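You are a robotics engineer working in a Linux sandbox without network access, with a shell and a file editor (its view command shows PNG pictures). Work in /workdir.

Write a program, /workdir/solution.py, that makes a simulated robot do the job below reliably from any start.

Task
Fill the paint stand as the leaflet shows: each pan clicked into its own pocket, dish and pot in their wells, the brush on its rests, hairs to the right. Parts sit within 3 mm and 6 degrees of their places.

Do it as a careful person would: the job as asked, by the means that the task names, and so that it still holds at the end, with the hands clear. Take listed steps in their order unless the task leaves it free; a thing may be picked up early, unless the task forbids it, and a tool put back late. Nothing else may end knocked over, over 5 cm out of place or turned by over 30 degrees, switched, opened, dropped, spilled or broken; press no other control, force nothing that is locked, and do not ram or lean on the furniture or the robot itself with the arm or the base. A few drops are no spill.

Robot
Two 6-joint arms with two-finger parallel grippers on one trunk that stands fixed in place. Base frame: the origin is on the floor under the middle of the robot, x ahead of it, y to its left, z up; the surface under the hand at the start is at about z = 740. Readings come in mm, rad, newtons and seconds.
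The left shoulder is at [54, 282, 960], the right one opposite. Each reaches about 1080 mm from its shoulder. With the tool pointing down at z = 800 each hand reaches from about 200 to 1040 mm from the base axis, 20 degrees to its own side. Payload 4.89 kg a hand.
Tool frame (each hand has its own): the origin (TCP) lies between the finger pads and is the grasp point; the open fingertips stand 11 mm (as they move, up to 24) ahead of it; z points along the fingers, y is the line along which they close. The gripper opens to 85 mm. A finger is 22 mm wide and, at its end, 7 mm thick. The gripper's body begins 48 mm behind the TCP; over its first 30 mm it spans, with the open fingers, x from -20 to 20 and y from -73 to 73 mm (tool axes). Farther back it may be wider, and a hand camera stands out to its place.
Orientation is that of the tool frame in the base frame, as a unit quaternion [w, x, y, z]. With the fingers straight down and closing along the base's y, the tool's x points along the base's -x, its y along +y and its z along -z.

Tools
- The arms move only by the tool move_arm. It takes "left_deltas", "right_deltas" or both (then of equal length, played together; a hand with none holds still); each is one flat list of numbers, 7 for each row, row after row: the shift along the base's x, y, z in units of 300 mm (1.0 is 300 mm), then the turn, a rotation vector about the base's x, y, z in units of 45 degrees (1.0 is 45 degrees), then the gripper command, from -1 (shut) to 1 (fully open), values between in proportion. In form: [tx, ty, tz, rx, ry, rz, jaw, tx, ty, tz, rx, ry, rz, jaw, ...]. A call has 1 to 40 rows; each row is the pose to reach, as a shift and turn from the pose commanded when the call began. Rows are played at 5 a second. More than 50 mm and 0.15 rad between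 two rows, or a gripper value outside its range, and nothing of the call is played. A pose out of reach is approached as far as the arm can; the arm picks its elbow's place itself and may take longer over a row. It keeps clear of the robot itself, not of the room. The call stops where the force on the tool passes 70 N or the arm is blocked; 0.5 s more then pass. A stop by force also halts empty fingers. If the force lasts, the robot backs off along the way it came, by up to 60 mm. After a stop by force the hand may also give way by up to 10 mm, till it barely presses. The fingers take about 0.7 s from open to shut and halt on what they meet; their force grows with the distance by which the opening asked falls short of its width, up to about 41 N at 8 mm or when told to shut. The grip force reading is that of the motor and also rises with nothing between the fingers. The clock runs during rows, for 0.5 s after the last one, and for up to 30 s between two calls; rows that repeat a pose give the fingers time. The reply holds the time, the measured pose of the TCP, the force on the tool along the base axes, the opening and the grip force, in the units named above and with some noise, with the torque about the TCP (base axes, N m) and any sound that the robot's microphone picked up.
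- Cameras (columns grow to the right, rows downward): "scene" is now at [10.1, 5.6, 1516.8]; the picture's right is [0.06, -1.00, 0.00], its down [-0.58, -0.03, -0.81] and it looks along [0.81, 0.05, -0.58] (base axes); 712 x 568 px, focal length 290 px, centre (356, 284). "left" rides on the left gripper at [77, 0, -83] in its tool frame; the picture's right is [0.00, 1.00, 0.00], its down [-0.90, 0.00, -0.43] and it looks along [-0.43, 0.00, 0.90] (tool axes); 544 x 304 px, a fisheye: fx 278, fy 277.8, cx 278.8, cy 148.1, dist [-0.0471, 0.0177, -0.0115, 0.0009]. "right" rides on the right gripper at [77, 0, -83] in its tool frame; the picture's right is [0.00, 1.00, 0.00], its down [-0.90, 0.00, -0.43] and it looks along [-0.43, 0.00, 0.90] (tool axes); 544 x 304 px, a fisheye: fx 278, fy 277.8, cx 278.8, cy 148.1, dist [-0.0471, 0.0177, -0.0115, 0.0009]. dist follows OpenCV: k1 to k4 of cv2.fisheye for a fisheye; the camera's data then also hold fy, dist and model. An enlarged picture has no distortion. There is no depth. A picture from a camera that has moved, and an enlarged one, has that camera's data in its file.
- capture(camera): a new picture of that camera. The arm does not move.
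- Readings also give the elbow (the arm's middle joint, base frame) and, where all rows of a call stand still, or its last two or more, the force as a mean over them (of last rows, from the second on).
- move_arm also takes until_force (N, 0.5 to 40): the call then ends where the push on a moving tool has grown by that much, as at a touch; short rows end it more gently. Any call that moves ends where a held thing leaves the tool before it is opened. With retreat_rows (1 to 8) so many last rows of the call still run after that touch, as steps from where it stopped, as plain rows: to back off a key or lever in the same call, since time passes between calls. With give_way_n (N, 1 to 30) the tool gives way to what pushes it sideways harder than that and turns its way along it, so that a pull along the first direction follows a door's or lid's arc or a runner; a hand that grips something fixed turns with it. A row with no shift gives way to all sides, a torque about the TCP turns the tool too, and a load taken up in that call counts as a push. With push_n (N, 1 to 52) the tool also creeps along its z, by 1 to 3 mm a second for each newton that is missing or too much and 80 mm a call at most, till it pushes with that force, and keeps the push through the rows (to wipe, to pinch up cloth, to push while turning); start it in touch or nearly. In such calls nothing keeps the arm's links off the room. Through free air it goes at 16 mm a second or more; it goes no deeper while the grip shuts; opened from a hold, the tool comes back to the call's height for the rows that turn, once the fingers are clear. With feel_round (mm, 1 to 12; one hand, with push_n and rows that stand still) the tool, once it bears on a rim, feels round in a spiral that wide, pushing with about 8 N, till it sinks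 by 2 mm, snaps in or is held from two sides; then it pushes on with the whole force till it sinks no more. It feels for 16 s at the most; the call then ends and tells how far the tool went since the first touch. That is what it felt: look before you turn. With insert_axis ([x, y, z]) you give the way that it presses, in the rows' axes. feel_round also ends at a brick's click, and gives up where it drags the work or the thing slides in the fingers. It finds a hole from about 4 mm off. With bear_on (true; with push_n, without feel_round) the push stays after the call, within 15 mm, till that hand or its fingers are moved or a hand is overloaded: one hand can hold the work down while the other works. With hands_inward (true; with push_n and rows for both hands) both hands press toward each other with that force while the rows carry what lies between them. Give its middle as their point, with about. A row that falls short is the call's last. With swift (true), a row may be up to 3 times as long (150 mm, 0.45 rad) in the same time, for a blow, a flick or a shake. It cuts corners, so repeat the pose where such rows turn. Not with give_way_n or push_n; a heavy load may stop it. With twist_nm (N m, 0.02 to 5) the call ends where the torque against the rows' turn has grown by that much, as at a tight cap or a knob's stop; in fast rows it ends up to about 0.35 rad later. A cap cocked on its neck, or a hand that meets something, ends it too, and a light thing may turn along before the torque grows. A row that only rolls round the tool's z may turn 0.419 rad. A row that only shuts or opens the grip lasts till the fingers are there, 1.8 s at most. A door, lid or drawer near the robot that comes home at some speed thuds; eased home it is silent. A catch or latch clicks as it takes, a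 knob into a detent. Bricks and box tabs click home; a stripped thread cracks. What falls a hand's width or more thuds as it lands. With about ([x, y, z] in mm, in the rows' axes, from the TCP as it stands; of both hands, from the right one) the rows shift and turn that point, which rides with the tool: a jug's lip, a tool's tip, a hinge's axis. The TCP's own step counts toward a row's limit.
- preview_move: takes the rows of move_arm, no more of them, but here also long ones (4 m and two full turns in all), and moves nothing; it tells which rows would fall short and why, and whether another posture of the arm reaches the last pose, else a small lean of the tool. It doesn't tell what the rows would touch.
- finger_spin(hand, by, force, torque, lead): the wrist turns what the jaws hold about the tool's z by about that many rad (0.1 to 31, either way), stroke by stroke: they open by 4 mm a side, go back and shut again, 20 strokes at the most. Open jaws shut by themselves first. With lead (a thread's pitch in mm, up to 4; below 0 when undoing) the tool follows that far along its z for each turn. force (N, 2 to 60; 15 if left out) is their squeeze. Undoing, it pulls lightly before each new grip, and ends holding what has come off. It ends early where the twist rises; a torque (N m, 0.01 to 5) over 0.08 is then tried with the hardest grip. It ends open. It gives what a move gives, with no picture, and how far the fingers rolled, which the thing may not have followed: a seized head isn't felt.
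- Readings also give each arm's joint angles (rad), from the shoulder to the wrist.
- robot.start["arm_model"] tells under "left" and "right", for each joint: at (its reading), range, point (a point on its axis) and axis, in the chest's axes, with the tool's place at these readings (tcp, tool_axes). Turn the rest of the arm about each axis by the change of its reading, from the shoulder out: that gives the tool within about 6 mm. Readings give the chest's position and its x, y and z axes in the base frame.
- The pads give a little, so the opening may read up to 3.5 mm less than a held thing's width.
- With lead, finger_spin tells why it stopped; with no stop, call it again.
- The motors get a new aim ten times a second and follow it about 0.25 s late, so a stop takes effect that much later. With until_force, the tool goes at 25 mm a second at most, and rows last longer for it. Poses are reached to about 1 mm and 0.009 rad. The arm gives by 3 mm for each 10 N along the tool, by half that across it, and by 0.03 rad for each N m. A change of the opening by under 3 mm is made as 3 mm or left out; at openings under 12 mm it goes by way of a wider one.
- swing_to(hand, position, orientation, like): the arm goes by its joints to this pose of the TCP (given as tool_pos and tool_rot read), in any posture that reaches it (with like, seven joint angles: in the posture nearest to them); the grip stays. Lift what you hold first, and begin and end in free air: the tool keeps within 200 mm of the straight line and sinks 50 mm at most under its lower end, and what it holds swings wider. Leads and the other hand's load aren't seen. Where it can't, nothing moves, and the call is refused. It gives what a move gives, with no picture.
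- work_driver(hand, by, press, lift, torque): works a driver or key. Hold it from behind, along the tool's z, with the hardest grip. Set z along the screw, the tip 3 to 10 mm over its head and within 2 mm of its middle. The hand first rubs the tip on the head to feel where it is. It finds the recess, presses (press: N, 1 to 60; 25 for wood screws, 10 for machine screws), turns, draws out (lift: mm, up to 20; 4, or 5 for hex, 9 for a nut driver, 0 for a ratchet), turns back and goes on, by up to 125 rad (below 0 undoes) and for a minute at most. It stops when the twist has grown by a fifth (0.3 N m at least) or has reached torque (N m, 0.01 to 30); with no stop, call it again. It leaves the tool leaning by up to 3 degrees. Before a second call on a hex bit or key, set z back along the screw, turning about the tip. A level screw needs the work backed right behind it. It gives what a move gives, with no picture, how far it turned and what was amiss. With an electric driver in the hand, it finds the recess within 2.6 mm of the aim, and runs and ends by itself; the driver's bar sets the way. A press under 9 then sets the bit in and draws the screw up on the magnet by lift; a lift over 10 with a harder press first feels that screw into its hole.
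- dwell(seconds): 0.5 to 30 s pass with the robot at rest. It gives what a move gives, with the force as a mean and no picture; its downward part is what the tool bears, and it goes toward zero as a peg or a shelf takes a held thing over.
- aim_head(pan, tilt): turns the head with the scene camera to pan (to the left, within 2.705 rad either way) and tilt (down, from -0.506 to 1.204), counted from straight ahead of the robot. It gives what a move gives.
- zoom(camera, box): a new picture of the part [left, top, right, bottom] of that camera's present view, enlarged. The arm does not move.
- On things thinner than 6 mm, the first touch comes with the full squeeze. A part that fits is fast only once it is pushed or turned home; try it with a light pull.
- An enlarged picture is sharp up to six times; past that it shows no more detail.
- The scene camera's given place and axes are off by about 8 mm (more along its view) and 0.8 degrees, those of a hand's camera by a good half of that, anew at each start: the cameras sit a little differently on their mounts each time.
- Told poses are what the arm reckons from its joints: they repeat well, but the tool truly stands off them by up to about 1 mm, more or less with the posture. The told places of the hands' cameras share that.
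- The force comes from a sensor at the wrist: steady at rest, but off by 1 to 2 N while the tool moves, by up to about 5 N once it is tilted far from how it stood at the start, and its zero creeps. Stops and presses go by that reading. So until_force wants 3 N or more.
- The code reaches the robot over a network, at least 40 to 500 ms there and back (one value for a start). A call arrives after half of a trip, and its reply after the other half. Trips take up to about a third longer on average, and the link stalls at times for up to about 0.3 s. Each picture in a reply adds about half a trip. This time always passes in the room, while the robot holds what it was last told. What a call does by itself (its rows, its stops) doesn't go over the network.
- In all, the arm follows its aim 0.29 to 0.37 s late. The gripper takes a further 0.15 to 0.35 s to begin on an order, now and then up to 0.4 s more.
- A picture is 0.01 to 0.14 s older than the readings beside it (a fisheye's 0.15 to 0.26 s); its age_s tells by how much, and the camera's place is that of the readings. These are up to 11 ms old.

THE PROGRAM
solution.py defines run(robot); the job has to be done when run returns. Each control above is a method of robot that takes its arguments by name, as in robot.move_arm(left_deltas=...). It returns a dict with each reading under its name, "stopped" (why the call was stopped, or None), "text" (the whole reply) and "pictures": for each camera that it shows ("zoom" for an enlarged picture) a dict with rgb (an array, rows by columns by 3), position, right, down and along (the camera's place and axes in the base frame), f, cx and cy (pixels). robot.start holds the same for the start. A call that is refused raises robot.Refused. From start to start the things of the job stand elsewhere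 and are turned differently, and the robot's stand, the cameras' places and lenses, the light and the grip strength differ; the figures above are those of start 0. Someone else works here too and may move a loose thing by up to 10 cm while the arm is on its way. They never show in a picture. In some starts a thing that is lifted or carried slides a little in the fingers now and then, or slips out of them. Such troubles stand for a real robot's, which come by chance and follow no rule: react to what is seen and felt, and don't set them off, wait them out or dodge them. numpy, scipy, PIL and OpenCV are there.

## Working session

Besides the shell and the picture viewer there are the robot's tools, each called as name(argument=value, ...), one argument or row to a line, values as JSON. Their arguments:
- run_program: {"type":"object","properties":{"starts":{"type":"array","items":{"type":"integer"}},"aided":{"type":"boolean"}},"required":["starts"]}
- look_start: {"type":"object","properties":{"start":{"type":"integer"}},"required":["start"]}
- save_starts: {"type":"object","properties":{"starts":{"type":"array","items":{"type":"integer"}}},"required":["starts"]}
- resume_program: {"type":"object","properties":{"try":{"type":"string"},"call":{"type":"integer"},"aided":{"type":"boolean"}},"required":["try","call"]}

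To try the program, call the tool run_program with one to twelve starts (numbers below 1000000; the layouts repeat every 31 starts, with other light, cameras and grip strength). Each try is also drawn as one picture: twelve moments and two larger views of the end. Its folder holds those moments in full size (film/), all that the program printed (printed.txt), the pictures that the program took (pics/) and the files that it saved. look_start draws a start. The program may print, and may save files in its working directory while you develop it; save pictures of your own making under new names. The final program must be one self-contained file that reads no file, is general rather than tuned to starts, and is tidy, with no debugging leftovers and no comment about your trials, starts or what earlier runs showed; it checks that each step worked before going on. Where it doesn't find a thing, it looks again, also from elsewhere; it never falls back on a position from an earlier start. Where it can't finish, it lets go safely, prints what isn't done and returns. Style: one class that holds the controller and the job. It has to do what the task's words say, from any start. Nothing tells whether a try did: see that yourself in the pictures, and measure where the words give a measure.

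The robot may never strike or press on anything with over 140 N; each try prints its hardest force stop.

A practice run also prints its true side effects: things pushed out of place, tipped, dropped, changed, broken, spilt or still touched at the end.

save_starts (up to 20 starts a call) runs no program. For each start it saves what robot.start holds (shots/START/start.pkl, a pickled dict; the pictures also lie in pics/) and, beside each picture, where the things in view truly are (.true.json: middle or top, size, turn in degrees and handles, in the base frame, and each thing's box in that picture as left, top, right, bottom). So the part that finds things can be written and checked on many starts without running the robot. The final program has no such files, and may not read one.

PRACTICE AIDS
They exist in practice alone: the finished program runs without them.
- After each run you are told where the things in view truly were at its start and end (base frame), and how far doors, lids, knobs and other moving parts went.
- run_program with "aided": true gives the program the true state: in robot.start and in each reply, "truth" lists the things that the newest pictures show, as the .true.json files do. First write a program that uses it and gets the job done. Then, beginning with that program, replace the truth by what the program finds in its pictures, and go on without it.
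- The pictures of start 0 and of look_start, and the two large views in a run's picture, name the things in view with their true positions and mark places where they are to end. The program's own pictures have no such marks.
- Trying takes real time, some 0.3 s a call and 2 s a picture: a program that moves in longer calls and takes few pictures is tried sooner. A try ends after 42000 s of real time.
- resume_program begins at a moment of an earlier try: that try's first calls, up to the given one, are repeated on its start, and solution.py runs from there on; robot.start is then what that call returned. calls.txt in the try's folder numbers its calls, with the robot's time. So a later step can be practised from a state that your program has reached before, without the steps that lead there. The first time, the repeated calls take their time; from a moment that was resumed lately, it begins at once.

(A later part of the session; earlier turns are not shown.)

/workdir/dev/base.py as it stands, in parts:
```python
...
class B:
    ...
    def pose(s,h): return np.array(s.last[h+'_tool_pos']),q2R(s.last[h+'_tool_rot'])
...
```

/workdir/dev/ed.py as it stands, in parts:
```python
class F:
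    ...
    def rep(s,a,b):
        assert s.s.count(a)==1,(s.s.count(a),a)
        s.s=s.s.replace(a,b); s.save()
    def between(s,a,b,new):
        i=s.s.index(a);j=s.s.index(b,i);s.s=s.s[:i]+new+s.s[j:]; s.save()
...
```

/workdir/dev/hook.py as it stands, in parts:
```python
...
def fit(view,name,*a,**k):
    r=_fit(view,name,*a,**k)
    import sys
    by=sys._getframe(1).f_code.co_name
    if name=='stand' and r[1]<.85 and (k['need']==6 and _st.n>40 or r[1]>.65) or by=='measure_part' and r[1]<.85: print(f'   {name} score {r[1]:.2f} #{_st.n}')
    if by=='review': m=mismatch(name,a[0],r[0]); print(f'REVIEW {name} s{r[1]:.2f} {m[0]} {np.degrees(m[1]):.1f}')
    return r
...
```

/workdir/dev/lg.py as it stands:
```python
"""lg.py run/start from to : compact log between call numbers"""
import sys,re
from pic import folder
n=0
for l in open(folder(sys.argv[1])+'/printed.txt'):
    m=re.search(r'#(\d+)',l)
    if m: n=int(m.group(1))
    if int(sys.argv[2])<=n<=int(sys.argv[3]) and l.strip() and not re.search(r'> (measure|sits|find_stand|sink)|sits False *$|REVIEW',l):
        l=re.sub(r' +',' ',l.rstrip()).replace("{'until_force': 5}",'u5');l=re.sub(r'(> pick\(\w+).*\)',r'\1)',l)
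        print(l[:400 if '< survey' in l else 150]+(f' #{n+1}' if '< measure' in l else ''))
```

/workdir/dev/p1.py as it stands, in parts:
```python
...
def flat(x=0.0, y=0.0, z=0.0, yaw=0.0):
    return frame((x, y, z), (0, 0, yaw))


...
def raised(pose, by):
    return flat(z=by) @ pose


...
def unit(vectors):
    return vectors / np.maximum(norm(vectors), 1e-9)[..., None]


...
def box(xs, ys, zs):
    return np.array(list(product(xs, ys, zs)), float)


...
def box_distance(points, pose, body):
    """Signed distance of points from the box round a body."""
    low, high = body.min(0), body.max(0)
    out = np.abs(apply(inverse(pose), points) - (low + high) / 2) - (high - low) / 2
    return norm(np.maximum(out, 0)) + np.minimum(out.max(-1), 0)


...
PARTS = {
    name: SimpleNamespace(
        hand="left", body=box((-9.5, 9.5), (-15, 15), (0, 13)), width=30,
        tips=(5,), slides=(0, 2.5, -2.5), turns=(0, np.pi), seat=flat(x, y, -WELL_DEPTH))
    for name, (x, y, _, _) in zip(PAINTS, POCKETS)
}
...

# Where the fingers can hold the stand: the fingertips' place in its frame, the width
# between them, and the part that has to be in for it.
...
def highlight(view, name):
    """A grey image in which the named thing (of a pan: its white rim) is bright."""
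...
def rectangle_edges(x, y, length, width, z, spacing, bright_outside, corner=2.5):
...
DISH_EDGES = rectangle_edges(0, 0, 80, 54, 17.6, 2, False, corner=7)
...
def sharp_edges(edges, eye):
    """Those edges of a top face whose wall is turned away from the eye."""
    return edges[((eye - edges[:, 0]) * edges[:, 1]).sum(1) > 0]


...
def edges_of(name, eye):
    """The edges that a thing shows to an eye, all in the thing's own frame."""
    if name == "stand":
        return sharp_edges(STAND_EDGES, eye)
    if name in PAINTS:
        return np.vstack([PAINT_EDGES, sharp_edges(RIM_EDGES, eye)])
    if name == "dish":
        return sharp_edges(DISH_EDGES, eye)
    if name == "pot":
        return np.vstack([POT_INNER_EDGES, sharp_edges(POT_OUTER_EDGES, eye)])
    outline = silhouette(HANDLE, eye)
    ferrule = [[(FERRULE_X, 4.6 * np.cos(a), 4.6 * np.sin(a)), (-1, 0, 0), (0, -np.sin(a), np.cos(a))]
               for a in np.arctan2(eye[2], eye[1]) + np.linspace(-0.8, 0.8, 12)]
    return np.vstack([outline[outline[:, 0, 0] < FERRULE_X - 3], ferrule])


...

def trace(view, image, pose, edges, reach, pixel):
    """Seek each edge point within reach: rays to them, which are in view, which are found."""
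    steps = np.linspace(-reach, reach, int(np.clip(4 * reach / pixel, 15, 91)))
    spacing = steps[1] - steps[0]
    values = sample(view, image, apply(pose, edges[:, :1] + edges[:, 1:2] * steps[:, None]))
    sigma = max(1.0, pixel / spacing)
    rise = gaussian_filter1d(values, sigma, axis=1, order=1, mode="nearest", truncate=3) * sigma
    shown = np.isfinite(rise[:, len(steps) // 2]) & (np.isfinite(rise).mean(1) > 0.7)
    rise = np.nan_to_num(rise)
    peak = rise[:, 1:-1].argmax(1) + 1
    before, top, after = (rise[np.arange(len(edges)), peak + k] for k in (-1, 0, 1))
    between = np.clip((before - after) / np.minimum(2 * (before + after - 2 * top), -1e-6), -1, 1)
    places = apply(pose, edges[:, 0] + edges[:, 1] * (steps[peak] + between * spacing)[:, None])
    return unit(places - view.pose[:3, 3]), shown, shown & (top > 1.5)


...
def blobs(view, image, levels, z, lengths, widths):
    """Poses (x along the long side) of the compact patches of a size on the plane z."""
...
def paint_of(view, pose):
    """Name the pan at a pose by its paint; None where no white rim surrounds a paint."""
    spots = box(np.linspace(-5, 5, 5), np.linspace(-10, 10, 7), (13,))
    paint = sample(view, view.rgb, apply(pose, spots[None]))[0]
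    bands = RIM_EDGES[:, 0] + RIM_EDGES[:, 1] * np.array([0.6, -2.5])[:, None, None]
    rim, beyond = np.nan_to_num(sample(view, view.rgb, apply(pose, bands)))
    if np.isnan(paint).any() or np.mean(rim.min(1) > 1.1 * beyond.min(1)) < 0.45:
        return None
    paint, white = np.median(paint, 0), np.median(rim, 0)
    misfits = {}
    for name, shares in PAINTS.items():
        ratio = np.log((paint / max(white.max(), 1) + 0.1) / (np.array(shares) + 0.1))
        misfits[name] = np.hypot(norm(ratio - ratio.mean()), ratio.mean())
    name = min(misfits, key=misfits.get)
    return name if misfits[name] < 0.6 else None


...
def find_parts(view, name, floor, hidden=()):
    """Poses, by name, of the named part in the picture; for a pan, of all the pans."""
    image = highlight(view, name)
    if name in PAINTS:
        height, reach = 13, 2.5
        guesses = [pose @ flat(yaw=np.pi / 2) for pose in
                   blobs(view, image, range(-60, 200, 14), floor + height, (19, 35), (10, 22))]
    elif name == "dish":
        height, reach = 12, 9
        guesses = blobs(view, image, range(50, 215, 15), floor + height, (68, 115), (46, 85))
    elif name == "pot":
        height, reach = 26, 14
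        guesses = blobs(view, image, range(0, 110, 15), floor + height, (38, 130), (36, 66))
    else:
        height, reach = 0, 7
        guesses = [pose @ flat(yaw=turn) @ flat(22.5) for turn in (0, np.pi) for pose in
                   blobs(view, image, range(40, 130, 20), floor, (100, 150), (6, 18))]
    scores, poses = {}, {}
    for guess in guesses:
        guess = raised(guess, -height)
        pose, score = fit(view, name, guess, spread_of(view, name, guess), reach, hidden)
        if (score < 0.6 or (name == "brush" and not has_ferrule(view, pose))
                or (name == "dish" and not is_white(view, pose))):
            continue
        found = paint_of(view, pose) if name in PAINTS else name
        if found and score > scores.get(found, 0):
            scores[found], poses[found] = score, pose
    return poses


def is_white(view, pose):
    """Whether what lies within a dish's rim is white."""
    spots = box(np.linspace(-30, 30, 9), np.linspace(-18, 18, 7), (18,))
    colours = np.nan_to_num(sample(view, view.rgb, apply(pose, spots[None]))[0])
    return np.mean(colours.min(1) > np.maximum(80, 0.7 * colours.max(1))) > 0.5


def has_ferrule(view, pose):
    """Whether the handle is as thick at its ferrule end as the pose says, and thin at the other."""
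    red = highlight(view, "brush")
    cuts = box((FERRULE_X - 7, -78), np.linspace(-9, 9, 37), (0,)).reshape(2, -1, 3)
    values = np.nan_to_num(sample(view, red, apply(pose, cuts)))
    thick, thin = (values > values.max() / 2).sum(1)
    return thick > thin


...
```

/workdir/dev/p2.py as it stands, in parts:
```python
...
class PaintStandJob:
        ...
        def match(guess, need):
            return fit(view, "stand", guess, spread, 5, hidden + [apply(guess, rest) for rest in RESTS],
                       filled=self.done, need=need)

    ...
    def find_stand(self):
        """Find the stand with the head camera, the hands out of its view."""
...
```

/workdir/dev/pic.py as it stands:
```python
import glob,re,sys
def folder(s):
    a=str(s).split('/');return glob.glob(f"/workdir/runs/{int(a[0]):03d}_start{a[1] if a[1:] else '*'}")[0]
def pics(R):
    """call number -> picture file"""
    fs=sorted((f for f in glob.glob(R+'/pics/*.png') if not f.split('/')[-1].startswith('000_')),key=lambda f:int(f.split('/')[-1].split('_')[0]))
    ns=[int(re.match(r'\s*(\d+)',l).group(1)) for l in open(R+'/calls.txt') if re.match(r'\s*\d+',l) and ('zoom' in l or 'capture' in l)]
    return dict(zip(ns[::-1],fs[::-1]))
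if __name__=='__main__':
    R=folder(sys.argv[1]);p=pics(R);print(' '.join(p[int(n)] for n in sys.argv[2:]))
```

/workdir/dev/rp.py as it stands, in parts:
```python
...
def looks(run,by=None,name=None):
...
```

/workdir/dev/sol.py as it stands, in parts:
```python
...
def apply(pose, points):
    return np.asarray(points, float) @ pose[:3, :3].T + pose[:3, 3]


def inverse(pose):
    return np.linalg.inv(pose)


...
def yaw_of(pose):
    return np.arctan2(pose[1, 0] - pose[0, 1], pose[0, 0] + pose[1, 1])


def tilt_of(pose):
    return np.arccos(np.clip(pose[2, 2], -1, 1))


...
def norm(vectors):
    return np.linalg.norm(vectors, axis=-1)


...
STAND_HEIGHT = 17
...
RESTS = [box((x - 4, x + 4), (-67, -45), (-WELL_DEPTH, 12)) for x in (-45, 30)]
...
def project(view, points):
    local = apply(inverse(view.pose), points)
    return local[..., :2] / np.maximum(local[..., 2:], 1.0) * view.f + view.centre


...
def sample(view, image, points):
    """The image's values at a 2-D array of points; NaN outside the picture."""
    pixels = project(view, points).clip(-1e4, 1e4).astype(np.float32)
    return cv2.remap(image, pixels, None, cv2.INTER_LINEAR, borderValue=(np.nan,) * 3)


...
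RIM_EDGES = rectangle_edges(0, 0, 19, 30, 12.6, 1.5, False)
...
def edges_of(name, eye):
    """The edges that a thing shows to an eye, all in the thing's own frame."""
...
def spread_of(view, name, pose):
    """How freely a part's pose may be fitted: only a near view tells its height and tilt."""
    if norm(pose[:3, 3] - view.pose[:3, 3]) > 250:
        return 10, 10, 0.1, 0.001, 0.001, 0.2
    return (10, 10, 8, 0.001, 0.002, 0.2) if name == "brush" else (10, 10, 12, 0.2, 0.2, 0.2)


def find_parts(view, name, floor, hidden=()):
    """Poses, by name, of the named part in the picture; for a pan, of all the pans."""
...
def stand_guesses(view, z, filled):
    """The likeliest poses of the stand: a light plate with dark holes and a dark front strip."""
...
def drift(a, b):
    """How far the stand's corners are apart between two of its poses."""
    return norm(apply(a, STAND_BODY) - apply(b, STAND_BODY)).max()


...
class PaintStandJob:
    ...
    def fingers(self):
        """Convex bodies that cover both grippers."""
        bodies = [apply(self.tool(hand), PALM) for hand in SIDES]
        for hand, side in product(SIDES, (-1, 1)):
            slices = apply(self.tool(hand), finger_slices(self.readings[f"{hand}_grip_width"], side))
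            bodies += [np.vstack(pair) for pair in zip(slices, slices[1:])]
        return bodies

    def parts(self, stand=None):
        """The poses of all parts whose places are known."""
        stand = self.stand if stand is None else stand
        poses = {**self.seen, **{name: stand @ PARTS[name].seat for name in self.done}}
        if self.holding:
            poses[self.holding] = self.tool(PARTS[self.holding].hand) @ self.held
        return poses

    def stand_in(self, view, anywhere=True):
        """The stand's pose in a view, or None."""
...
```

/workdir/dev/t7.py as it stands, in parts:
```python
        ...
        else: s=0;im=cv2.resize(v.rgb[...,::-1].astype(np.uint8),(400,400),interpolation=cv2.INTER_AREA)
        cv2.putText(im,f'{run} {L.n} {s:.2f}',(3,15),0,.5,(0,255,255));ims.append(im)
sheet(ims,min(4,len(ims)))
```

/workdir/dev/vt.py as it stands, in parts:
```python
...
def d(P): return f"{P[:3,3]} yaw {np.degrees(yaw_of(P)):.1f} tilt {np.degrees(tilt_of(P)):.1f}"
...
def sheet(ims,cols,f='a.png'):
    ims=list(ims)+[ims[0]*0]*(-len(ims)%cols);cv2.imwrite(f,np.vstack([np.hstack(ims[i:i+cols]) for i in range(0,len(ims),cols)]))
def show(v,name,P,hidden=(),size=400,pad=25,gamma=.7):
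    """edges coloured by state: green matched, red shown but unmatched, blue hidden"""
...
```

```bash
cd /workdir/dev && cat > t9.py <<'E'
from rp import *
import sys
ims=[]
for a in sys.argv[1:]:
    run,ns=a.split(':');ns=list(map(int,ns.split(',')))
    for L in looks(run):
        if L.n not in ns: continue
        J=L.job;v=L.view
        P=J.stand_in(v);print(run,L.n,None if P is None else d(P))
        if P is None: P=J.stand
        hid=J.fingers()+[apply(P,r) for r in RESTS]
        im=show(v,'stand',P,hid,size=650)
        cv2.putText(im,f'{run} {L.n}',(3,15),0,.5,(0,255,255));ims.append(im)
sheet(ims,min(2,len(ims)))
E
python3 t9.py 15/10:33,117 15/7:22 15/11:27; grep -h "< calibrate " ../runs/01[45]*/printed.txt
```

```text
15/10 33 [790.06  31.45 772.6 ] yaw 20.8 tilt 0.9
15/10 117 [720.35 -44.91 757.19] yaw 20.1 tilt 0.1
15/7 22 [852.33 -77.12 753.1 ] yaw 143.2 tilt 0.5
15/11 27 [800.92 -91.12 769.26] yaw -118.8 tilt 0.7
< calibrate  mount [ -0.65  -0.07 -16.22   0.66  -5.12   7.26]
< calibrate  mount [-2.32 -2.96  7.42 -0.8   0.81  0.92]
< calibrate  mount [  1.61   1.19  11.    -4.4  -13.91   3.18]
< calibrate  mount [ 2.48 -4.29  1.22  3.06 17.11  6.83]
< calibrate  mount [-20.33 -11.97  22.77  -9.72  15.06  -1.98]
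< calibrate  mount [ 4.84  2.69  2.57 -2.79  1.65 -3.17]
< calibrate  mount [-1.86  8.27 -6.54 13.03  2.27  3.72]
< calibrate  mount [  6.45  -5.49 -10.2   -6.63  -5.21  -0.55]
< calibrate  mount [ -2.74  -1.36 -18.69  -6.64  -0.58   3.09]
< calibrate  mount [ -2.03  -1.77  -5.41  -8.55 -15.33   4.34]
< calibrate  mount [-5.1  -0.84 -4.    1.56 -6.63  9.38]
< calibrate  mount [ -1.22   5.61  -7.35   8.05 -12.41   1.68]
```

View /workdir/dev/a.png

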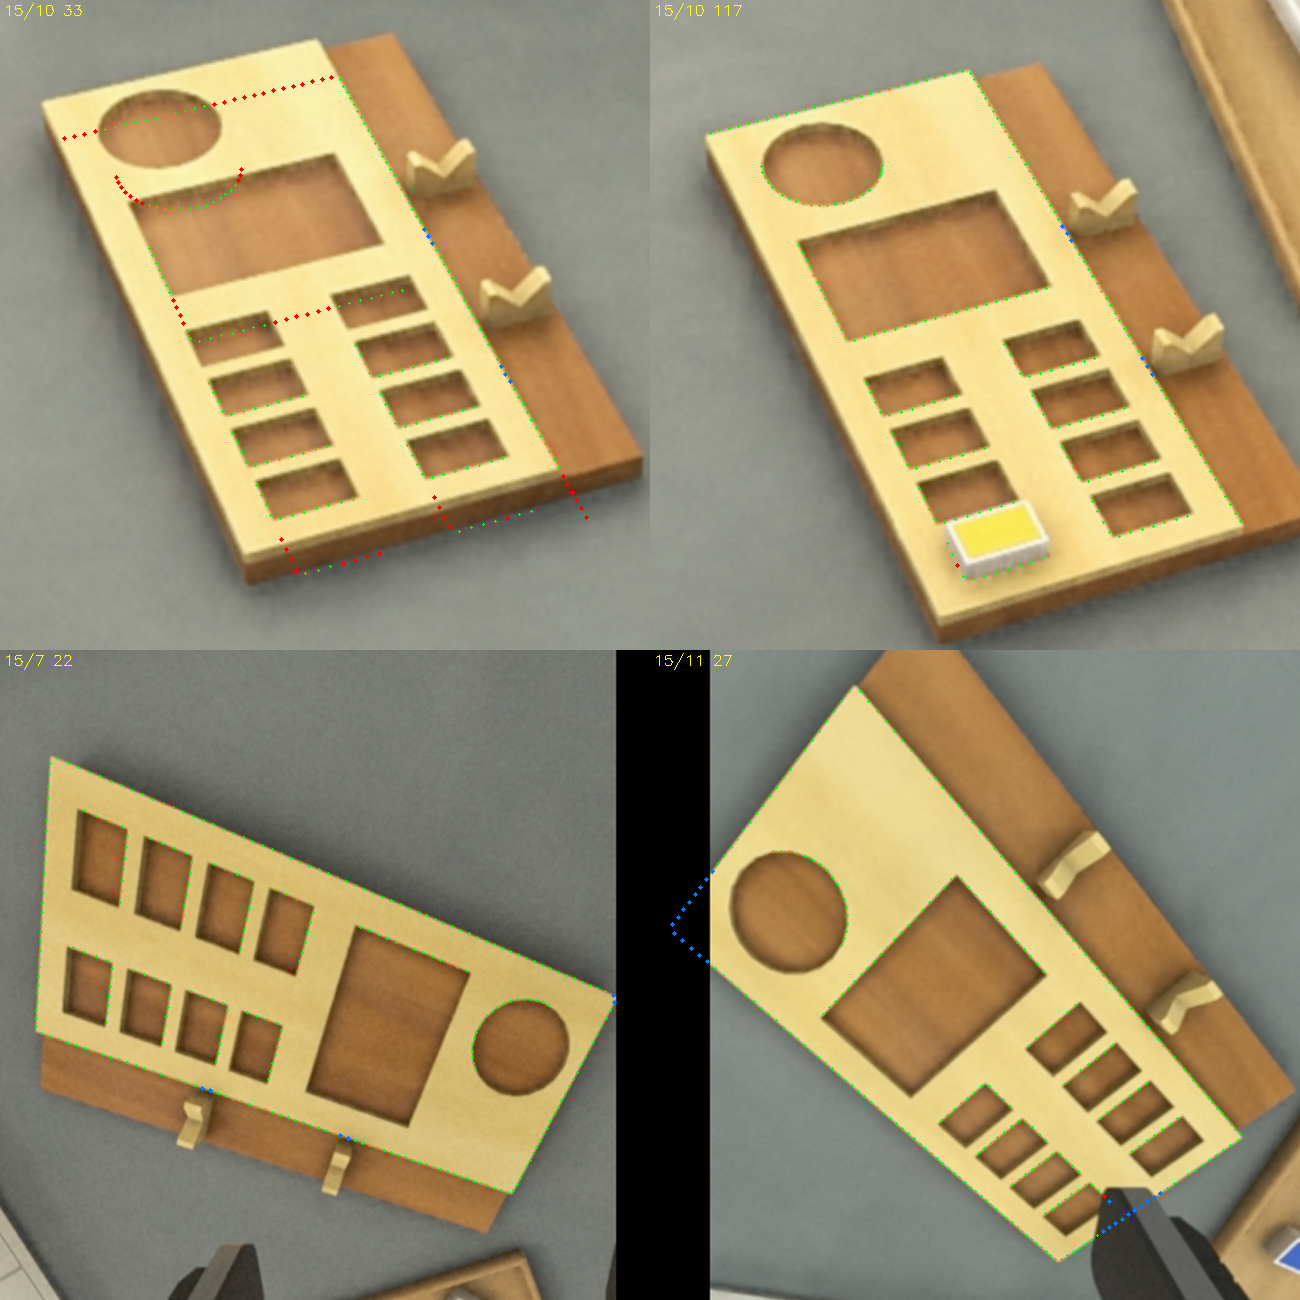

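```bash
cd /workdir/dev && cat ed.py t8.py && nproc && ls ../runs | tail -20
```

```text
class F:
    def __init__(s,f): s.f=f; s.s=open(f).read()
    def rep(s,a,b):
        assert s.s.count(a)==1,(s.s.count(a),a)
        s.s=s.s.replace(a,b); s.save()
    def between(s,a,b,new):
        i=s.s.index(a);j=s.s.index(b,i);s.s=s.s[:i]+new+s.s[j:]; s.save()
    def save(s): open(s.f,'w').write(s.s)
from rp import *
import rp,sys
sc=[];f0=rp.fit
def f1(*a,**k):
    r=f0(*a,**k);sc.append((r[1],r[0]));return r
rp.fit=f1
for run in sys.argv[1:]:
    out=[];worst=1
    for L in looks(run,['measure_stand','find_stand','review']):
        if L.n<45 or (run=='14/2' and L.n>343): continue
        J=L.job;sc.clear();P=J.stand_in(L.view,anywhere=False);s=sc[0][0];b=J.stand
        if s<.85 or (len(J.done)>8 and L.n%2):
            sc.clear();J.stand=flat(0,900,757);t=time.time();Q=J.stand_in(L.view);t=time.time()-t
            ref=P if P is not None else Q if Q is not None else b
            print(run,L.n,L.camera,len(J.done),J.holding,f'{s:.2f}',P is not None and d(P),'| acquire',Q is not None and round(drift(Q,ref),1),'right %.2f wrong %.2f'%(max([0]+[x for x,R in sc if drift(R,ref)<5]),max([0]+[x for x,R in sc if drift(R,ref)>5])),f'{t:.1f}s')
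2
006_start10
007_start10
008_start12
009_start12
010_start0
011_start0
012_start0
013_start0
014_start1
014_start2
014_start3
014_start4
015_start10
015_start11
015_start12
015_start5
015_start6
015_start7
015_start8
015_start9
```

```bash
cd /workdir/dev && grep -n "top > " p1.py && python3 - <<'E'
from ed import F
f=F('p1.py')
if 'FAINT' not in f.s:
    f.rep("""    return unit(places - view.pose[:3, 3]), shown, shown & (top > 1.5)
""","""    faint = max(1.5, FAINT * np.percentile(np.r_[0, top[shown]], 75))
    return unit(places - view.pose[:3, 3]), shown, shown & (top > faint)
""")
    f.rep("def trace(view,","FAINT = 0.2\n\n\ndef trace(view,")
E
cat > t10.py <<'E'
from rp import *
import rp,sys
sc=[];f0=rp.fit
def f1(*a,**k):
    r=f0(*a,**k);sc.append((r[1],r[0]));return r
rp.fit=f1
res={}
for run in sys.argv[1:]:
    for L in looks(run,['measure_stand','find_stand','review','calibrate_hand']):
        if L.job.stand is None or (L.by=='measure_stand' and L.n%2): continue
        J=L.job;rp.FAINT=0;sc.clear();P=J.stand_in(L.view,anywhere=False)
        if P is None or sc[0][0]<.8: continue
        b=J.stand
        for F_ in (0,.15,.3):
            rp.FAINT=F_;J.stand=b;sc.clear();Q=J.stand_in(L.view,anywhere=False);r=sc[0][0];dr=drift(P,sc[0][1]);sc.clear()
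            for sh in ((26,0),(-26,0),(0,54),(0,-54)):
                J.stand=P@flat(*sh);J.stand_in(L.view,anywhere=False)
            res.setdefault(F_,[]).append((r,max(s for s,_ in sc),dr,run,L.n,len(J.done)))
for k,v in res.items():
    print(k,len(v));print(' right',[(round(a[0],2),*a[3:]) for a in sorted(v)[:7]]);print(' wrong',[(round(a[1],2),*a[3:]) for a in sorted(v,key=lambda a:-a[1])[:7]]);print(' drift',sorted(round(a[2],2) for a in v)[-5:])
E
time python3 t10.py 14/3 15/5 15/6 15/7 15/8 15/9 15/10 15/11 15/12 | sed 's/np.float64//g'
```

```text
305:    return unit(places - view.pose[:3, 3]), shown, shown & (top > 1.5)
0 280
 right [((0.94), '15/6', 410, 11), ((0.95), '15/7', 20, 0), ((0.95), '14/3', 388, 11), ((0.95), '15/12', 335, 11), ((0.95), '14/3', 382, 11), ((0.96), '15/5', 380, 11), ((0.96), '14/3', 361, 11)]
 wrong [((1.0), '14/3', 348, 10), ((1.0), '15/5', 336, 10), ((1.0), '15/5', 344, 10), ((1.0), '15/7', 360, 10), ((1.0), '15/7', 368, 10), ((1.0), '15/8', 326, 10), ((1.0), '15/8', 334, 10)]
 drift [(0.0), (0.0), (0.0), (0.0), (0.0)]
0.15 280
 right [((0.89), '14/3', 388, 11), ((0.89), '14/3', 382, 11), ((0.91), '14/3', 361, 11), ((0.92), '15/8', 164, 3), ((0.92), '15/8', 154, 3), ((0.93), '15/12', 335, 11), ((0.93), '15/6', 190, 3)]
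 wrong [((1.0), '14/3', 348, 10), ((1.0), '15/5', 336, 10), ((1.0), '15/5', 344, 10), ((1.0), '15/7', 360, 10), ((1.0), '15/7', 368, 10), ((1.0), '15/8', 326, 10), ((1.0), '15/8', 334, 10)]
 drift [(0.08), (0.1), (0.1), (0.14), (0.14)]
0.3 280
 right [((0.84), '15/12', 335, 11), ((0.85), '15/8', 370, 11), ((0.86), '15/5', 380, 11), ((0.86), '15/5', 374, 11), ((0.86), '15/5', 368, 11), ((0.86), '14/3', 361, 11), ((0.87), '15/6', 410, 11)]
 wrong [((1.0), '14/3', 348, 10), ((1.0), '15/5', 336, 10), ((1.0), '15/5', 344, 10), ((1.0), '15/7', 360, 10), ((1.0), '15/7', 368, 10), ((1.0), '15/8', 326, 10), ((1.0), '15/8', 334, 10)]
 drift [(0.17), (0.17), (0.17), (0.18), (0.18)]
real	1m22.567s
user	1m20.560s
sys	0m0.731s
```

```bash
cd /workdir/dev && sed -i 's/max(s for s,_ in sc),dr,run,L.n,len(J.done))/float(max([0]+[s for s,R in sc if drift(R,P)>5])),dr,run,L.n,len(J.done),L.camera[0],int(np.argmax([s for s,_ in sc])))/; s/(0,.15,.3)/(0,.15)/; s/key=lambda a:-a\[1\])\[:7\]\])/key=lambda a:-a[1]) if a[1]>.68])/' t10.py && python3 t10.py 14/3 15/5 15/7 15/10 15/11 15/12 | sed 's/np.float64//g'
```

```text
0 179
 right [((0.95), '15/7', 20, 0, 'l', 0), ((0.95), '14/3', 388, 11, 's', 1), ((0.95), '15/12', 335, 11, 's', 1), ((0.95), '14/3', 382, 11, 's', 3), ((0.96), '15/5', 380, 11, 's', 0), ((0.96), '14/3', 361, 11, 's', 0), ((0.97), '15/5', 368, 11, 's', 0)]
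 wrong [(1.0, '14/3', 348, 10, 'r', 2), (1.0, '15/5', 336, 10, 'r', 2), (1.0, '15/5', 344, 10, 'r', 2), (1.0, '15/7', 360, 10, 'r', 2), (1.0, '15/7', 368, 10, 'r', 2), (1.0, '15/11', 364, 10, 'r', 2), (1.0, '15/11', 372, 10, 'r', 2), (1.0, '15/12', 324, 10, 'r', 2), (1.0, '15/12', 332, 10, 'r', 2), (0.88, '15/5', 188, 4, 'l', 0), (0.84, '15/5', 78, 0, 'l', 3), (0.84, '15/5', 88, 0, 'l', 3), (0.83, '15/7', 190, 3, 'l', 0), (0.81, '15/5', 104, 1, 'l', 0), (0.8, '14/3', 196, 4, 'l', 0), (0.8, '15/5', 380, 11, 's', 0), (0.79, '15/11', 210, 4, 'l', 1), (0.79, '15/5', 374, 11, 's', 0), (0.79, '14/3', 228, 5, 'l', 2), (0.79, '15/5', 86, 0, 'l', 3), (0.79, '15/5', 190, 4, 'l', 0), (0.78, '15/5', 230, 5, 'l', 1), (0.78, '15/5', 368, 11, 's', 0), (0.78, '15/11', 246, 5, 'l', 1), (0.78, '15/7', 404, 11, 's', 0), (0.77, '15/12', 60, 0, 'l', 0), (0.77, '15/7', 371, 11, 's', 0), (0.77, '14/3', 238, 5, 'l', 2), (0.77, '15/5', 220, 5, 'l', 0), (0.77, '15/11', 236, 5, 'l', 0), (0.77, '15/5', 33, 0, 's', 1), (0.76, '15/12', 62, 0, 'l', 0), (0.76, '15/5', 63, 0, 's', 0), (0.75, '15/7', 398, 11, 's', 0), (0.75, '15/11', 310, 7, 'l', 0), (0.74, '15/7', 392, 11, 's', 0), (0.74, '14/3', 236, 5, 'l', 2), (0.74, '15/5', 27, 0, 'r', 1), (0.72, '15/12', 220, 5, 'l', 0), (0.72, '15/5', 256, 6, 'l', 1), (0.72, '14/3', 170, 3, 'l', 1), (0.72, '15/7', 41, 0, 's', 0), (0.72, '15/5', 347, 11, 's', 0), (0.71, '15/5', 298, 8, 'r', 0), (0.71, '15/7', 188, 3, 'l', 0), (0.71, '15/12', 210, 5, 'l', 2), (0.71, '15/7', 294, 7, 'l', 0), (0.7, '15/5', 35, 0, 's', 0), (0.7, '15/5', 41, 0, 's', 0), (0.7, '15/5', 180, 4, 'l', 0), (0.7, '15/11', 395, 11, 's', 0), (0.7, '15/7', 35, 0, 's', 0), (0.69, '15/11', 168, 2, 'l', 0), (0.69, '15/5', 18, 0, 'l', 1), (0.69, '15/11', 401, 11, 's', 0), (0.68, '15/10', 374, 1, 's',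 1), (0.68, '14/3', 160, 3, 'l', 1), (0.68, '15/11', 375, 11, 's', 0)]
 drift [(0.0), (0.0), (0.0), (0.0), (0.0)]
0.15 179
 right [((0.89), '14/3', 388, 11, 's', 1), ((0.89), '14/3', 382, 11, 's', 1), ((0.91), '14/3', 361, 11, 's', 0), ((0.93), '15/12', 335, 11, 's', 1), ((0.94), '15/5', 368, 11, 's', 0), ((0.94), '15/5', 374, 11, 's', 0), ((0.94), '15/5', 380, 11, 's', 0)]
 wrong [(1.0, '14/3', 348, 10, 'r', 2), (1.0, '15/5', 336, 10, 'r', 2), (1.0, '15/5', 344, 10, 'r', 2), (1.0, '15/7', 360, 10, 'r', 2), (1.0, '15/7', 368, 10, 'r', 2), (1.0, '15/11', 364, 10, 'r', 2), (1.0, '15/11', 372, 10, 'r', 2), (1.0, '15/12', 324, 10, 'r', 2), (1.0, '15/12', 332, 10, 'r', 2), (0.81, '15/5', 104, 1, 'l', 0), (0.8, '14/3', 196, 4, 'l', 0), (0.79, '15/5', 78, 0, 'l', 3), (0.79, '15/5', 86, 0, 'l', 3), (0.79, '15/5', 88, 0, 'l', 3), (0.78, '15/5', 230, 5, 'l', 1), (0.78, '15/11', 246, 5, 'l', 1), (0.78, '15/11', 210, 4, 'l', 1), (0.77, '15/12', 60, 0, 'l', 0), (0.77, '15/5', 188, 4, 'l', 0), (0.77, '15/5', 190, 4, 'l', 0), (0.77, '14/3', 238, 5, 'l', 2), (0.77, '15/5', 220, 5, 'l', 0), (0.77, '15/11', 236, 5, 'l', 0), (0.76, '15/12', 62, 0, 'l', 0), (0.74, '15/7', 190, 3, 'l', 0), (0.74, '14/3', 236, 5, 'l', 2), (0.73, '15/5', 33, 0, 's', 1), (0.72, '15/12', 220, 5, 'l', 0), (0.72, '15/5', 256, 6, 'l', 1), (0.72, '15/5', 298, 8, 'r', 0), (0.7, '15/5', 180, 4, 'l', 0), (0.69, '15/11', 310, 7, 'l', 0), (0.69, '14/3', 170, 3, 'l', 0)]
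 drift [(0.06), (0.06), (0.07), (0.08), (0.1)]
```

```bash
cd /workdir/dev && python3 - <<'E'
from ed import F
f=F('p2.py')
f.between("        level = self.table + STAND_HEIGHT\n        if self.stand is not None:","    def find_stand(self):","""        level = self.table + STAND_HEIGHT
        guesses = [] if self.stand is None else [flat(*self.stand[:2, 3], level, yaw_of(self.stand))]
        if guesses:
            pose, score = match(guesses[0], 6)
            if score > 0.89:        # less would let a pose pass that is one pocket off
                return pose
        if not anywhere:
            return None
        guesses += stand_guesses(view, level, self.done)
        pose, score = max((match(guess, 30) for guess in guesses), key=lambda result: result[1])
        return pose if score > 0.78 else None

""")
E
cat > t11.py <<'E'
from rp import *
import rp,sys
rp.FAINT=0
ims=[]
for a in sys.argv[1:]:
    run,ns=a.split(':');ns=list(map(int,ns.split(',')))
    for L in looks(run):
        if L.n not in ns: continue
        J=L.job;v=L.view
        im=v.rgb[...,::-1].astype(np.uint8).copy()
        for n,P in find_parts(v,'red pan',750,J.fingers()).items():
            print(L.n,n,d(P),fit(v,n,P,spread_of(v,n,P),2.5,J.fingers())[1])
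            e=edges_of(n,apply(inverse(P),v.pose[:3,3]))
            for q in project(v,apply(P,e[:,0])): cv2.circle(im,(int(round(q[0])),int(round(q[1]))),0,(0,255,0),-1)
        im=cv2.resize(im,(544,544))
        cv2.putText(im,f'{run} {L.n}',(3,15),0,.5,(0,255,255));ims.append(im)
sheet(ims,min(3,len(ims)))
E
python3 lg.py 15/6 255 290; python3 t11.py 15/6:262,272 15/10:100,113,114,124
```

```text
..< measure_part [731.47 53.1 771.59] y165.0 t0.4 delta [-0.88 -0.31 -0. 0.04 0.34 0.28] #256
... #258 left u5 [732.0, 52.6, 782.3] F [-0.2, -0.1, 1.1] w 29.9 STOP
..< sink True SINK purple pan [-0.72 0.21 -0.63]
..> release(purple pan) #258 t367.0
.> sight(purple pan, []) #260 t370.8
.< sight tool=[731.13 53.1 781.7 ] y-15.0 t0.0 width=30 opening=36 proper=True cost=0.06 seen [731.1 53.11 753.3 ] y165.0 t0.1
..< measure_stand True stand [678.23 56.08 757.1 ] y164.7 t0.1 #263
.< sits True SITS purple pan [ 0.18 -0.09 1.17] 0.3
.> click(purple pan) #263 t372.1
..< measure_stand True stand [678.51 55.86 757.06] y164.7 t0.2 #265
.. #266 left u5 [731.7, 53.3, 790.0] F [-0.3, 0.2, 1.4] w 13.6 STOP
.. #267 left {'push_n': 30, 'give_way_n': 3} [731.7, 52.9, 788.6] F [-1.0, 0.4, 29.4] w 13.9 {'heard': 'snap'}
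> fit_part(brown pan) #269 t381.3
.> sight(brown pan, []) #269 t381.3
.< sight tool=[695.8 62.17 793.07] y-15.9 t0.0 width=30 opening=36 proper=False cost=0.06 seen [698.47 60.98 765.01] y164.1 t13.0
..< measure_stand True stand [678.23 56.18 757.19] y164.7 t0.1 #274
.< sits False SITS brown pan [10.62 0.54 12.44] 13.0
.> pick(brown) #274 t383.8
 brown pan score 0.47 #276
TROUBLE #276 brown pan: it is gone
.> sight(brown pan, [1]) #277 t386.9
.< sight tool=[700.34 60.92 792.77] y-15.4 t0.0 width=30 opening=36 proper=False cost=12.76 seen [698.3 61.63 765.68] y164.6 t12.6
..< measure_stand True stand [678.12 56.04 757.22] y164.7 t0.1 #281
.< sits False SITS brown pan [10.84 0.36 13.11] 12.6
.> pick(brown) #281 t388.2
 brown pan score 0.68 #283
TROUBLE #283 brown pan: it is gone
.> survey() #284 t391.2
..< find_stand stand [678.71 54.59 757.01] y164.9 t0.1
.< survey dish [ 885. -299. 744.] 169; pot [ 864. -397. 744.] 152; brush [ 766. -319. 759.] -105; brown [923. 280. 744.] -119
262 blue pan [756.62  46.   752.06] yaw 164.8 tilt 0.1 1.0
262 green pan [781.77  39.08 752.24] yaw 164.8 tilt 0.3 1.0
262 brown pan [703.52  61.66 762.11] yaw 166.0 tilt 14.9 0.8214285714285714
262 purple pan [731.1   53.11 753.3 ] yaw 165.0 tilt 0.1 1.0
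272 blue pan [756.94  45.89 751.71] yaw 164.7 tilt 0.2 1.0
272 purple pan [731.68  52.86 751.72] yaw 165.0 tilt 0.1 1.0
100 orange pan [778.25 360.45 744.01] yaw 165.7 tilt 0.1 1.0
114 red pan [926.5  295.7  749.98] yaw 179.3 tilt 0.0 0.6607142857142857
114 brown pan [888.1  320.19 749.98] yaw 169.9 tilt 0.0 1.0
114 green pan [824.97 365.56 744.75] yaw -122.8 tilt 1.0 1.0
```

View /workdir/dev/a.png

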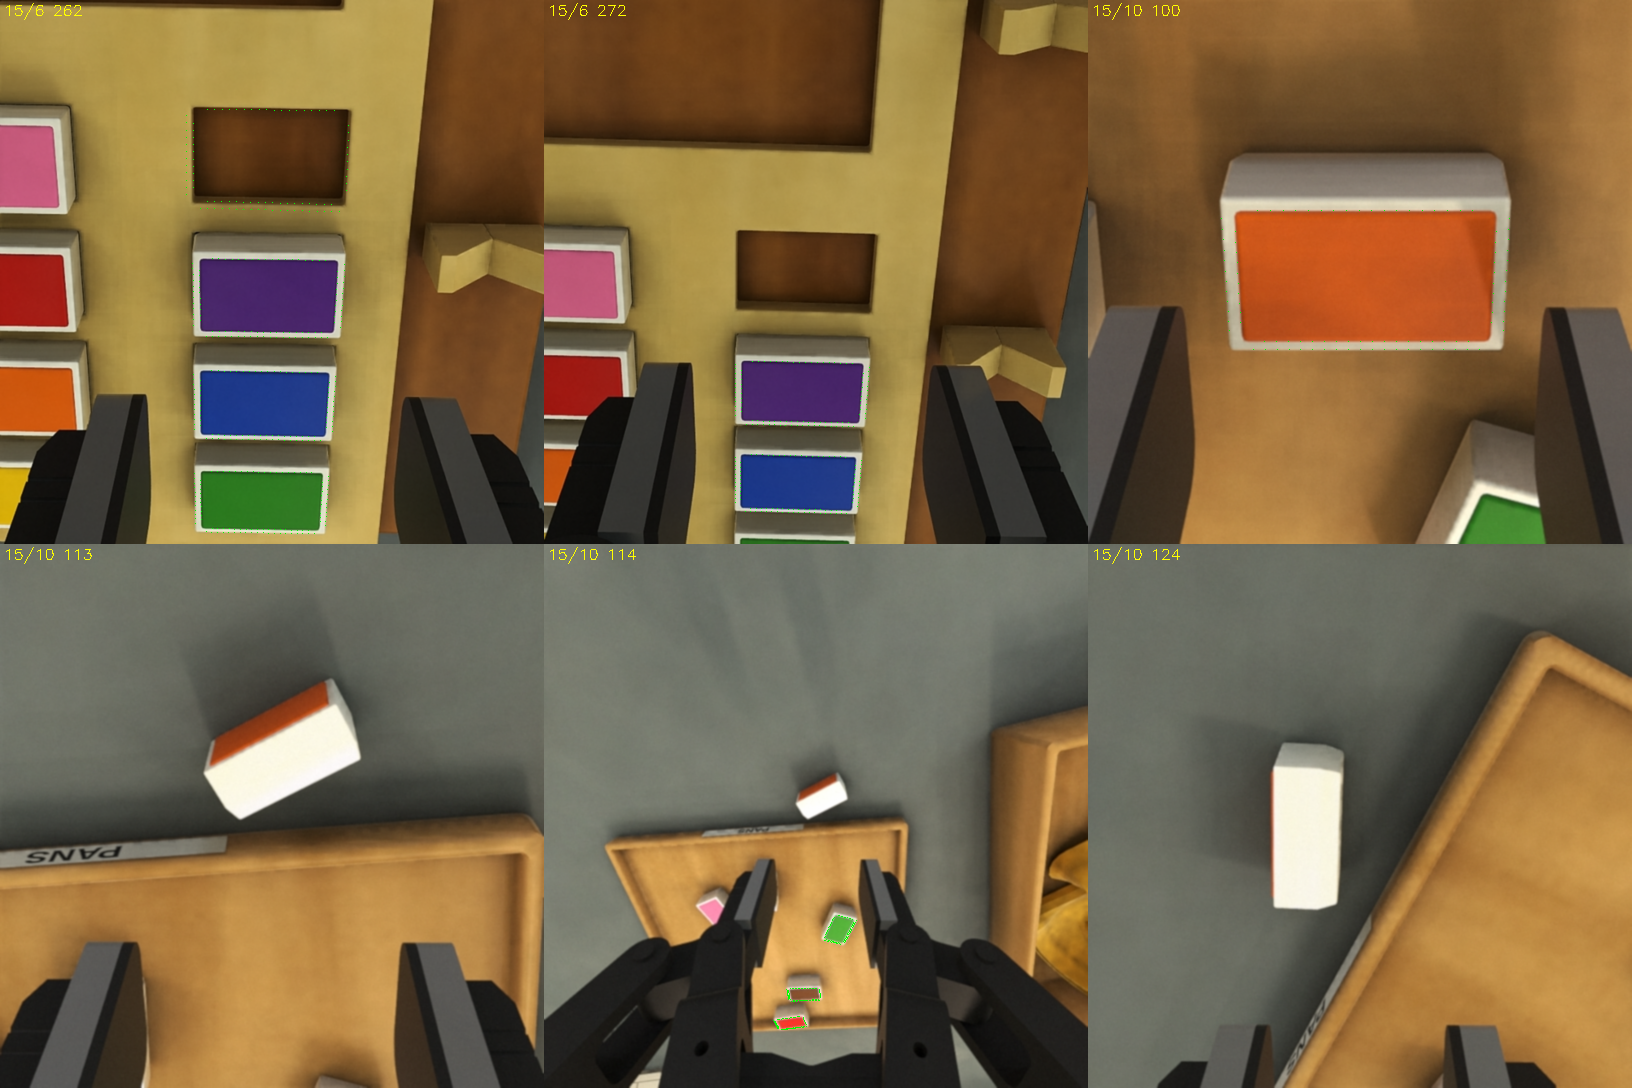

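```bash
cd /workdir/dev && cat > t12.py <<'E'
from rp import *
import rp,sys
rp.FAINT=0
rows=[];p0=rp.paint_of
def p1(view,pose):
    n=p0(view,pose)
    if n:
        rim=np.nan_to_num(sample(view,view.rgb,apply(pose,(RIM_EDGES[:,0]+.6*RIM_EDGES[:,1])[None])))[0];w=np.median(rim,0)
        rows.append((norm(pose[:3,3]-view.pose[:3,3]),norm(pose[:3,3]-view.pose[:3,3])/view.f,w.min()/w.max(),fit(view,n,pose,spread_of(view,n,pose),2.5,H)[1],n,run,L.n,np.degrees(tilt_of(pose))))
    return n
rp.paint_of=p1
for run in sys.argv[1:]:
    for L in looks(run,['sight','search'],'pan'):
        if run=='15/10' and L.n>130: continue
        H=L.job.fingers();find_parts(L.view,L.name,748,H)
print(len(rows))
seen=set()
for r in sorted(rows,key=lambda r:r[2]):
    if r[4:7] not in seen and len(seen)<22: seen.add(r[4:7]);print('d%.0f px%.2f white%.2f s%.2f %s %s %d t%.0f'%r)
E
python3 t12.py 14/1 14/2 14/3 14/4 15/5 15/6 15/7 15/8 15/9 15/10 15/11 15/12; grep -n -B6 -A3 "slipped" ../runs/014_start4/printed.txt | cut -c1-220
```

```text
338
d171 px0.19 white0.45 s0.82 brown pan 15/6 262 t15
d177 px0.65 white0.48 s1.00 brown pan 15/6 280 t12
d336 px1.21 white0.66 s0.66 red pan 15/10 114 t0
d277 px1.00 white0.74 s1.00 brown pan 15/10 125 t0
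d206 px0.76 white0.77 s1.00 red pan 15/6 280 t4
d207 px0.74 white0.78 s1.00 red pan 15/6 273 t3
d238 px0.85 white0.79 s1.00 green pan 15/6 273 t3
d298 px1.08 white0.80 s1.00 brown pan 15/10 114 t0
d202 px0.74 white0.81 s1.00 pink pan 15/6 280 t1
d197 px0.21 white0.82 s1.00 yellow pan 14/1 72 t0
d189 px0.21 white0.82 s1.00 red pan 14/1 151 t0
d189 px0.22 white0.82 s1.00 yellow pan 14/1 87 t0
d189 px0.21 white0.82 s1.00 pink pan 14/1 189 t0
d182 px0.21 white0.82 s1.00 yellow pan 14/1 126 t1
d215 px0.25 white0.82 s1.00 orange pan 15/11 192 t0
d198 px0.22 white0.82 s1.00 orange pan 14/1 111 t0
d201 px0.72 white0.83 s1.00 pink pan 15/6 273 t0
d181 px0.21 white0.83 s1.00 red pan 14/1 189 t1
d189 px0.21 white0.83 s1.00 brown pan 14/1 305 t0
d181 px0.21 white0.83 s1.00 orange pan 14/1 151 t1
d188 px0.21 white0.83 s1.00 purple pan 14/1 280 t0
d189 px0.21 white0.83 s1.00 orange pan 14/1 126 t0
140-.> pick(pink pan, tool=[777.76 183.47 772.71] y-85.4 t0.0 width=30 opening=36 proper=True cost=1.35) #162 t261.8
141-..> measure_part(pink pan, [777.74 183.54 744.31] y94.6 t0.3) #163 t263.7
142-..< measure_part [777.99 183.27 744.68] y94.6 t0.1  delta [-0.29 -0.22  0.37  0.    0.44 -0.02]
143-..  #165 left {'until_force': 5} [777.7, 183.0, 772.7] F [0.3, -0.1, 0.7] w 35.5  
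144-.> insert(pink pan) #166 t269.1
145-..  #168 left {} [674.8, -23.6, 801.6] F [0.7, -0.1, 0.6] w 0.0 STOP {'stopped in row 15 (left ': 'the held thing left the tool; the commanded pose is now the '}
146:TROUBLE #169 pink pan: it slipped out of the fingers
147-.> sight(pink pan, []) #170 t278.0
148-.< sight tool=[677.72 -19.55 785.7 ] y4.2 t0.0 width=30 opening=36 proper=True cost=0.53  seen [677.62 -19.52 757.3 ] y-175.8 t0.5
149-.> sits(pink pan) #174 t281.2
```

```bash
cd /workdir/dev && python3 - <<'E'
from ed import F
f=F('p1.py')
f.rep("""    faint = max(1.5, FAINT * np.percentile(np.r_[0, top[shown]], 75))
    return unit(places - view.pose[:3, 3]), shown, shown & (top > faint)
""","""    return unit(places - view.pose[:3, 3]), shown, shown & (top > 1.5)
""")
f.rep("FAINT = 0.2\n\n\n","")
f.rep("""    misfits = {}
""","""    if view.camera != "scene" and white.min() < 0.68 * white.max():
        return None
    misfits = {}
""")
f.rep("""# Where the fingers can hold the stand""","""# The white faces that a tumbled pan may turn up: width, length, height above the ground.
FACES = {"side": (12.5, 30, 19), "foot": (17.5, 28.5, 13), "end": (12.5, 19, 30)}

# Where the fingers can hold the stand""")
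f.rep("""    if name == "dish":
        return sharp_edges(DISH_EDGES, eye)
""","""    if name in FACES:
        return rectangle_edges(0, 0, *FACES[name][:2], 0, 1.5, False)
    if name == "dish":
        return sharp_edges(DISH_EDGES, eye)
""")
f.rep("""(name == "dish" and not is_white(view, pose))""","""(name == "dish" and white_share(view, raised(pose, 18), 60, 36) < 0.5)""")
f.between("def is_white(view, pose):","def has_ferrule",'''def find_faces(view, floor, hidden):
    """The faces of tumbled pans in the picture, the best match first: kinds and poses."""
    found = []
    for face, (width, length, height) in FACES.items():
        for guess in blobs(view, highlight(view, face), range(50, 225, 12), floor + height,
                           (length - 5, length + 4), (width - 4, width + 4)):
            pose, score = fit(view, face, guess @ flat(yaw=np.pi / 2), (10, 10, 8, 0.05, 0.05, 0.2), 2.5, hidden)
            if score > 0.7 and white_share(view, pose, width - 4, length - 4) > 0.9:
                found.append((score, face, pose))
    return [match[1:] for match in sorted(found, key=lambda match: -match[0])]


def white_share(view, pose, length, width):
    """How much of a rectangle round a pose is white."""
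    spots = box(np.linspace(-0.5, 0.5, 9) * length, np.linspace(-0.5, 0.5, 7) * width, (0,))
    colours = np.nan_to_num(sample(view, view.rgb, apply(pose, spots[None]))[0])
    return np.mean(colours.min(1) > np.maximum(80, 0.7 * colours.max(1)))


''')
E
sed -i '/rp.FAINT=0$/d' t11.py t12.py
cat > t13.py <<'E'
from rp import *
import rp,sys
for run in sys.argv[1:]:
    for L in looks(run,['sight','search'],'pan'):
        if run=='15/10' and L.n>140: continue
        J=L.job
        r=[(f,P,min([box_distance(P[:3,3],Q,PARTS[n].body) for n,Q in J.parts().items()]+[99])) for f,P in find_faces(L.view,744,J.fingers())]
        if r and L.name in find_parts(L.view,L.name,748,J.fingers()): continue
        for f,P,g in r: print(run,L.n,f,d(P),round(g))
E
python3 t13.py 14/1 14/2 14/3 14/4 15/5 15/6 15/7 15/8 15/9 15/10 15/11 15/12
```

```text
15/10 114 side [715.1  380.31 763.57] yaw -165.0 tilt 2.4 71
15/10 114 foot [713.98 380.83 766.96] yaw -170.1 tilt 28.0 73
15/10 124 side [715.88 388.82 776.55] yaw -164.9 tilt 9.5 92
15/10 125 side [717.07 382.5  766.33] yaw -165.9 tilt 6.5 86
15/10 135 side [716.02 388.59 776.55] yaw -164.9 tilt 10.1 92
15/10 136 side [717.15 382.36 766.35] yaw -165.8 tilt 6.3 86
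```

```bash
cd /workdir/dev && cat > t14.py <<'E'
from rp import *
import rp,sys
ims=[]
rp.FACES['side']=(13,30,19)
for L in looks('15/10',['sight']):
    if L.n not in(113,114,124,125): continue
    G=flat(718,379,759,np.radians(-165))
    ims.append(show(L.view,'side',G,pad=60 if L.n in(113,124) else 20,gamma=1.5))
    P,s=fit(L.view,'side',G,(10,10,.1,.001,.001,.2),2.5);print(L.n,d(P),s)
    ims.append(show(L.view,'side',P,pad=60 if L.n in(113,124) else 20,gamma=1.5))
sheet(ims,4)
E
python3 t14.py
```

```text
113 [716.65 379.5  759.  ] yaw -165.6 tilt 0.0 0.9375
114 [716.83 379.75 759.01] yaw -165.4 tilt 0.0 1.0
124 [717.01 379.97 758.98] yaw -165.5 tilt 0.0 0.9375
125 [717.26 379.88 759.  ] yaw -165.5 tilt 0.0 1.0
```

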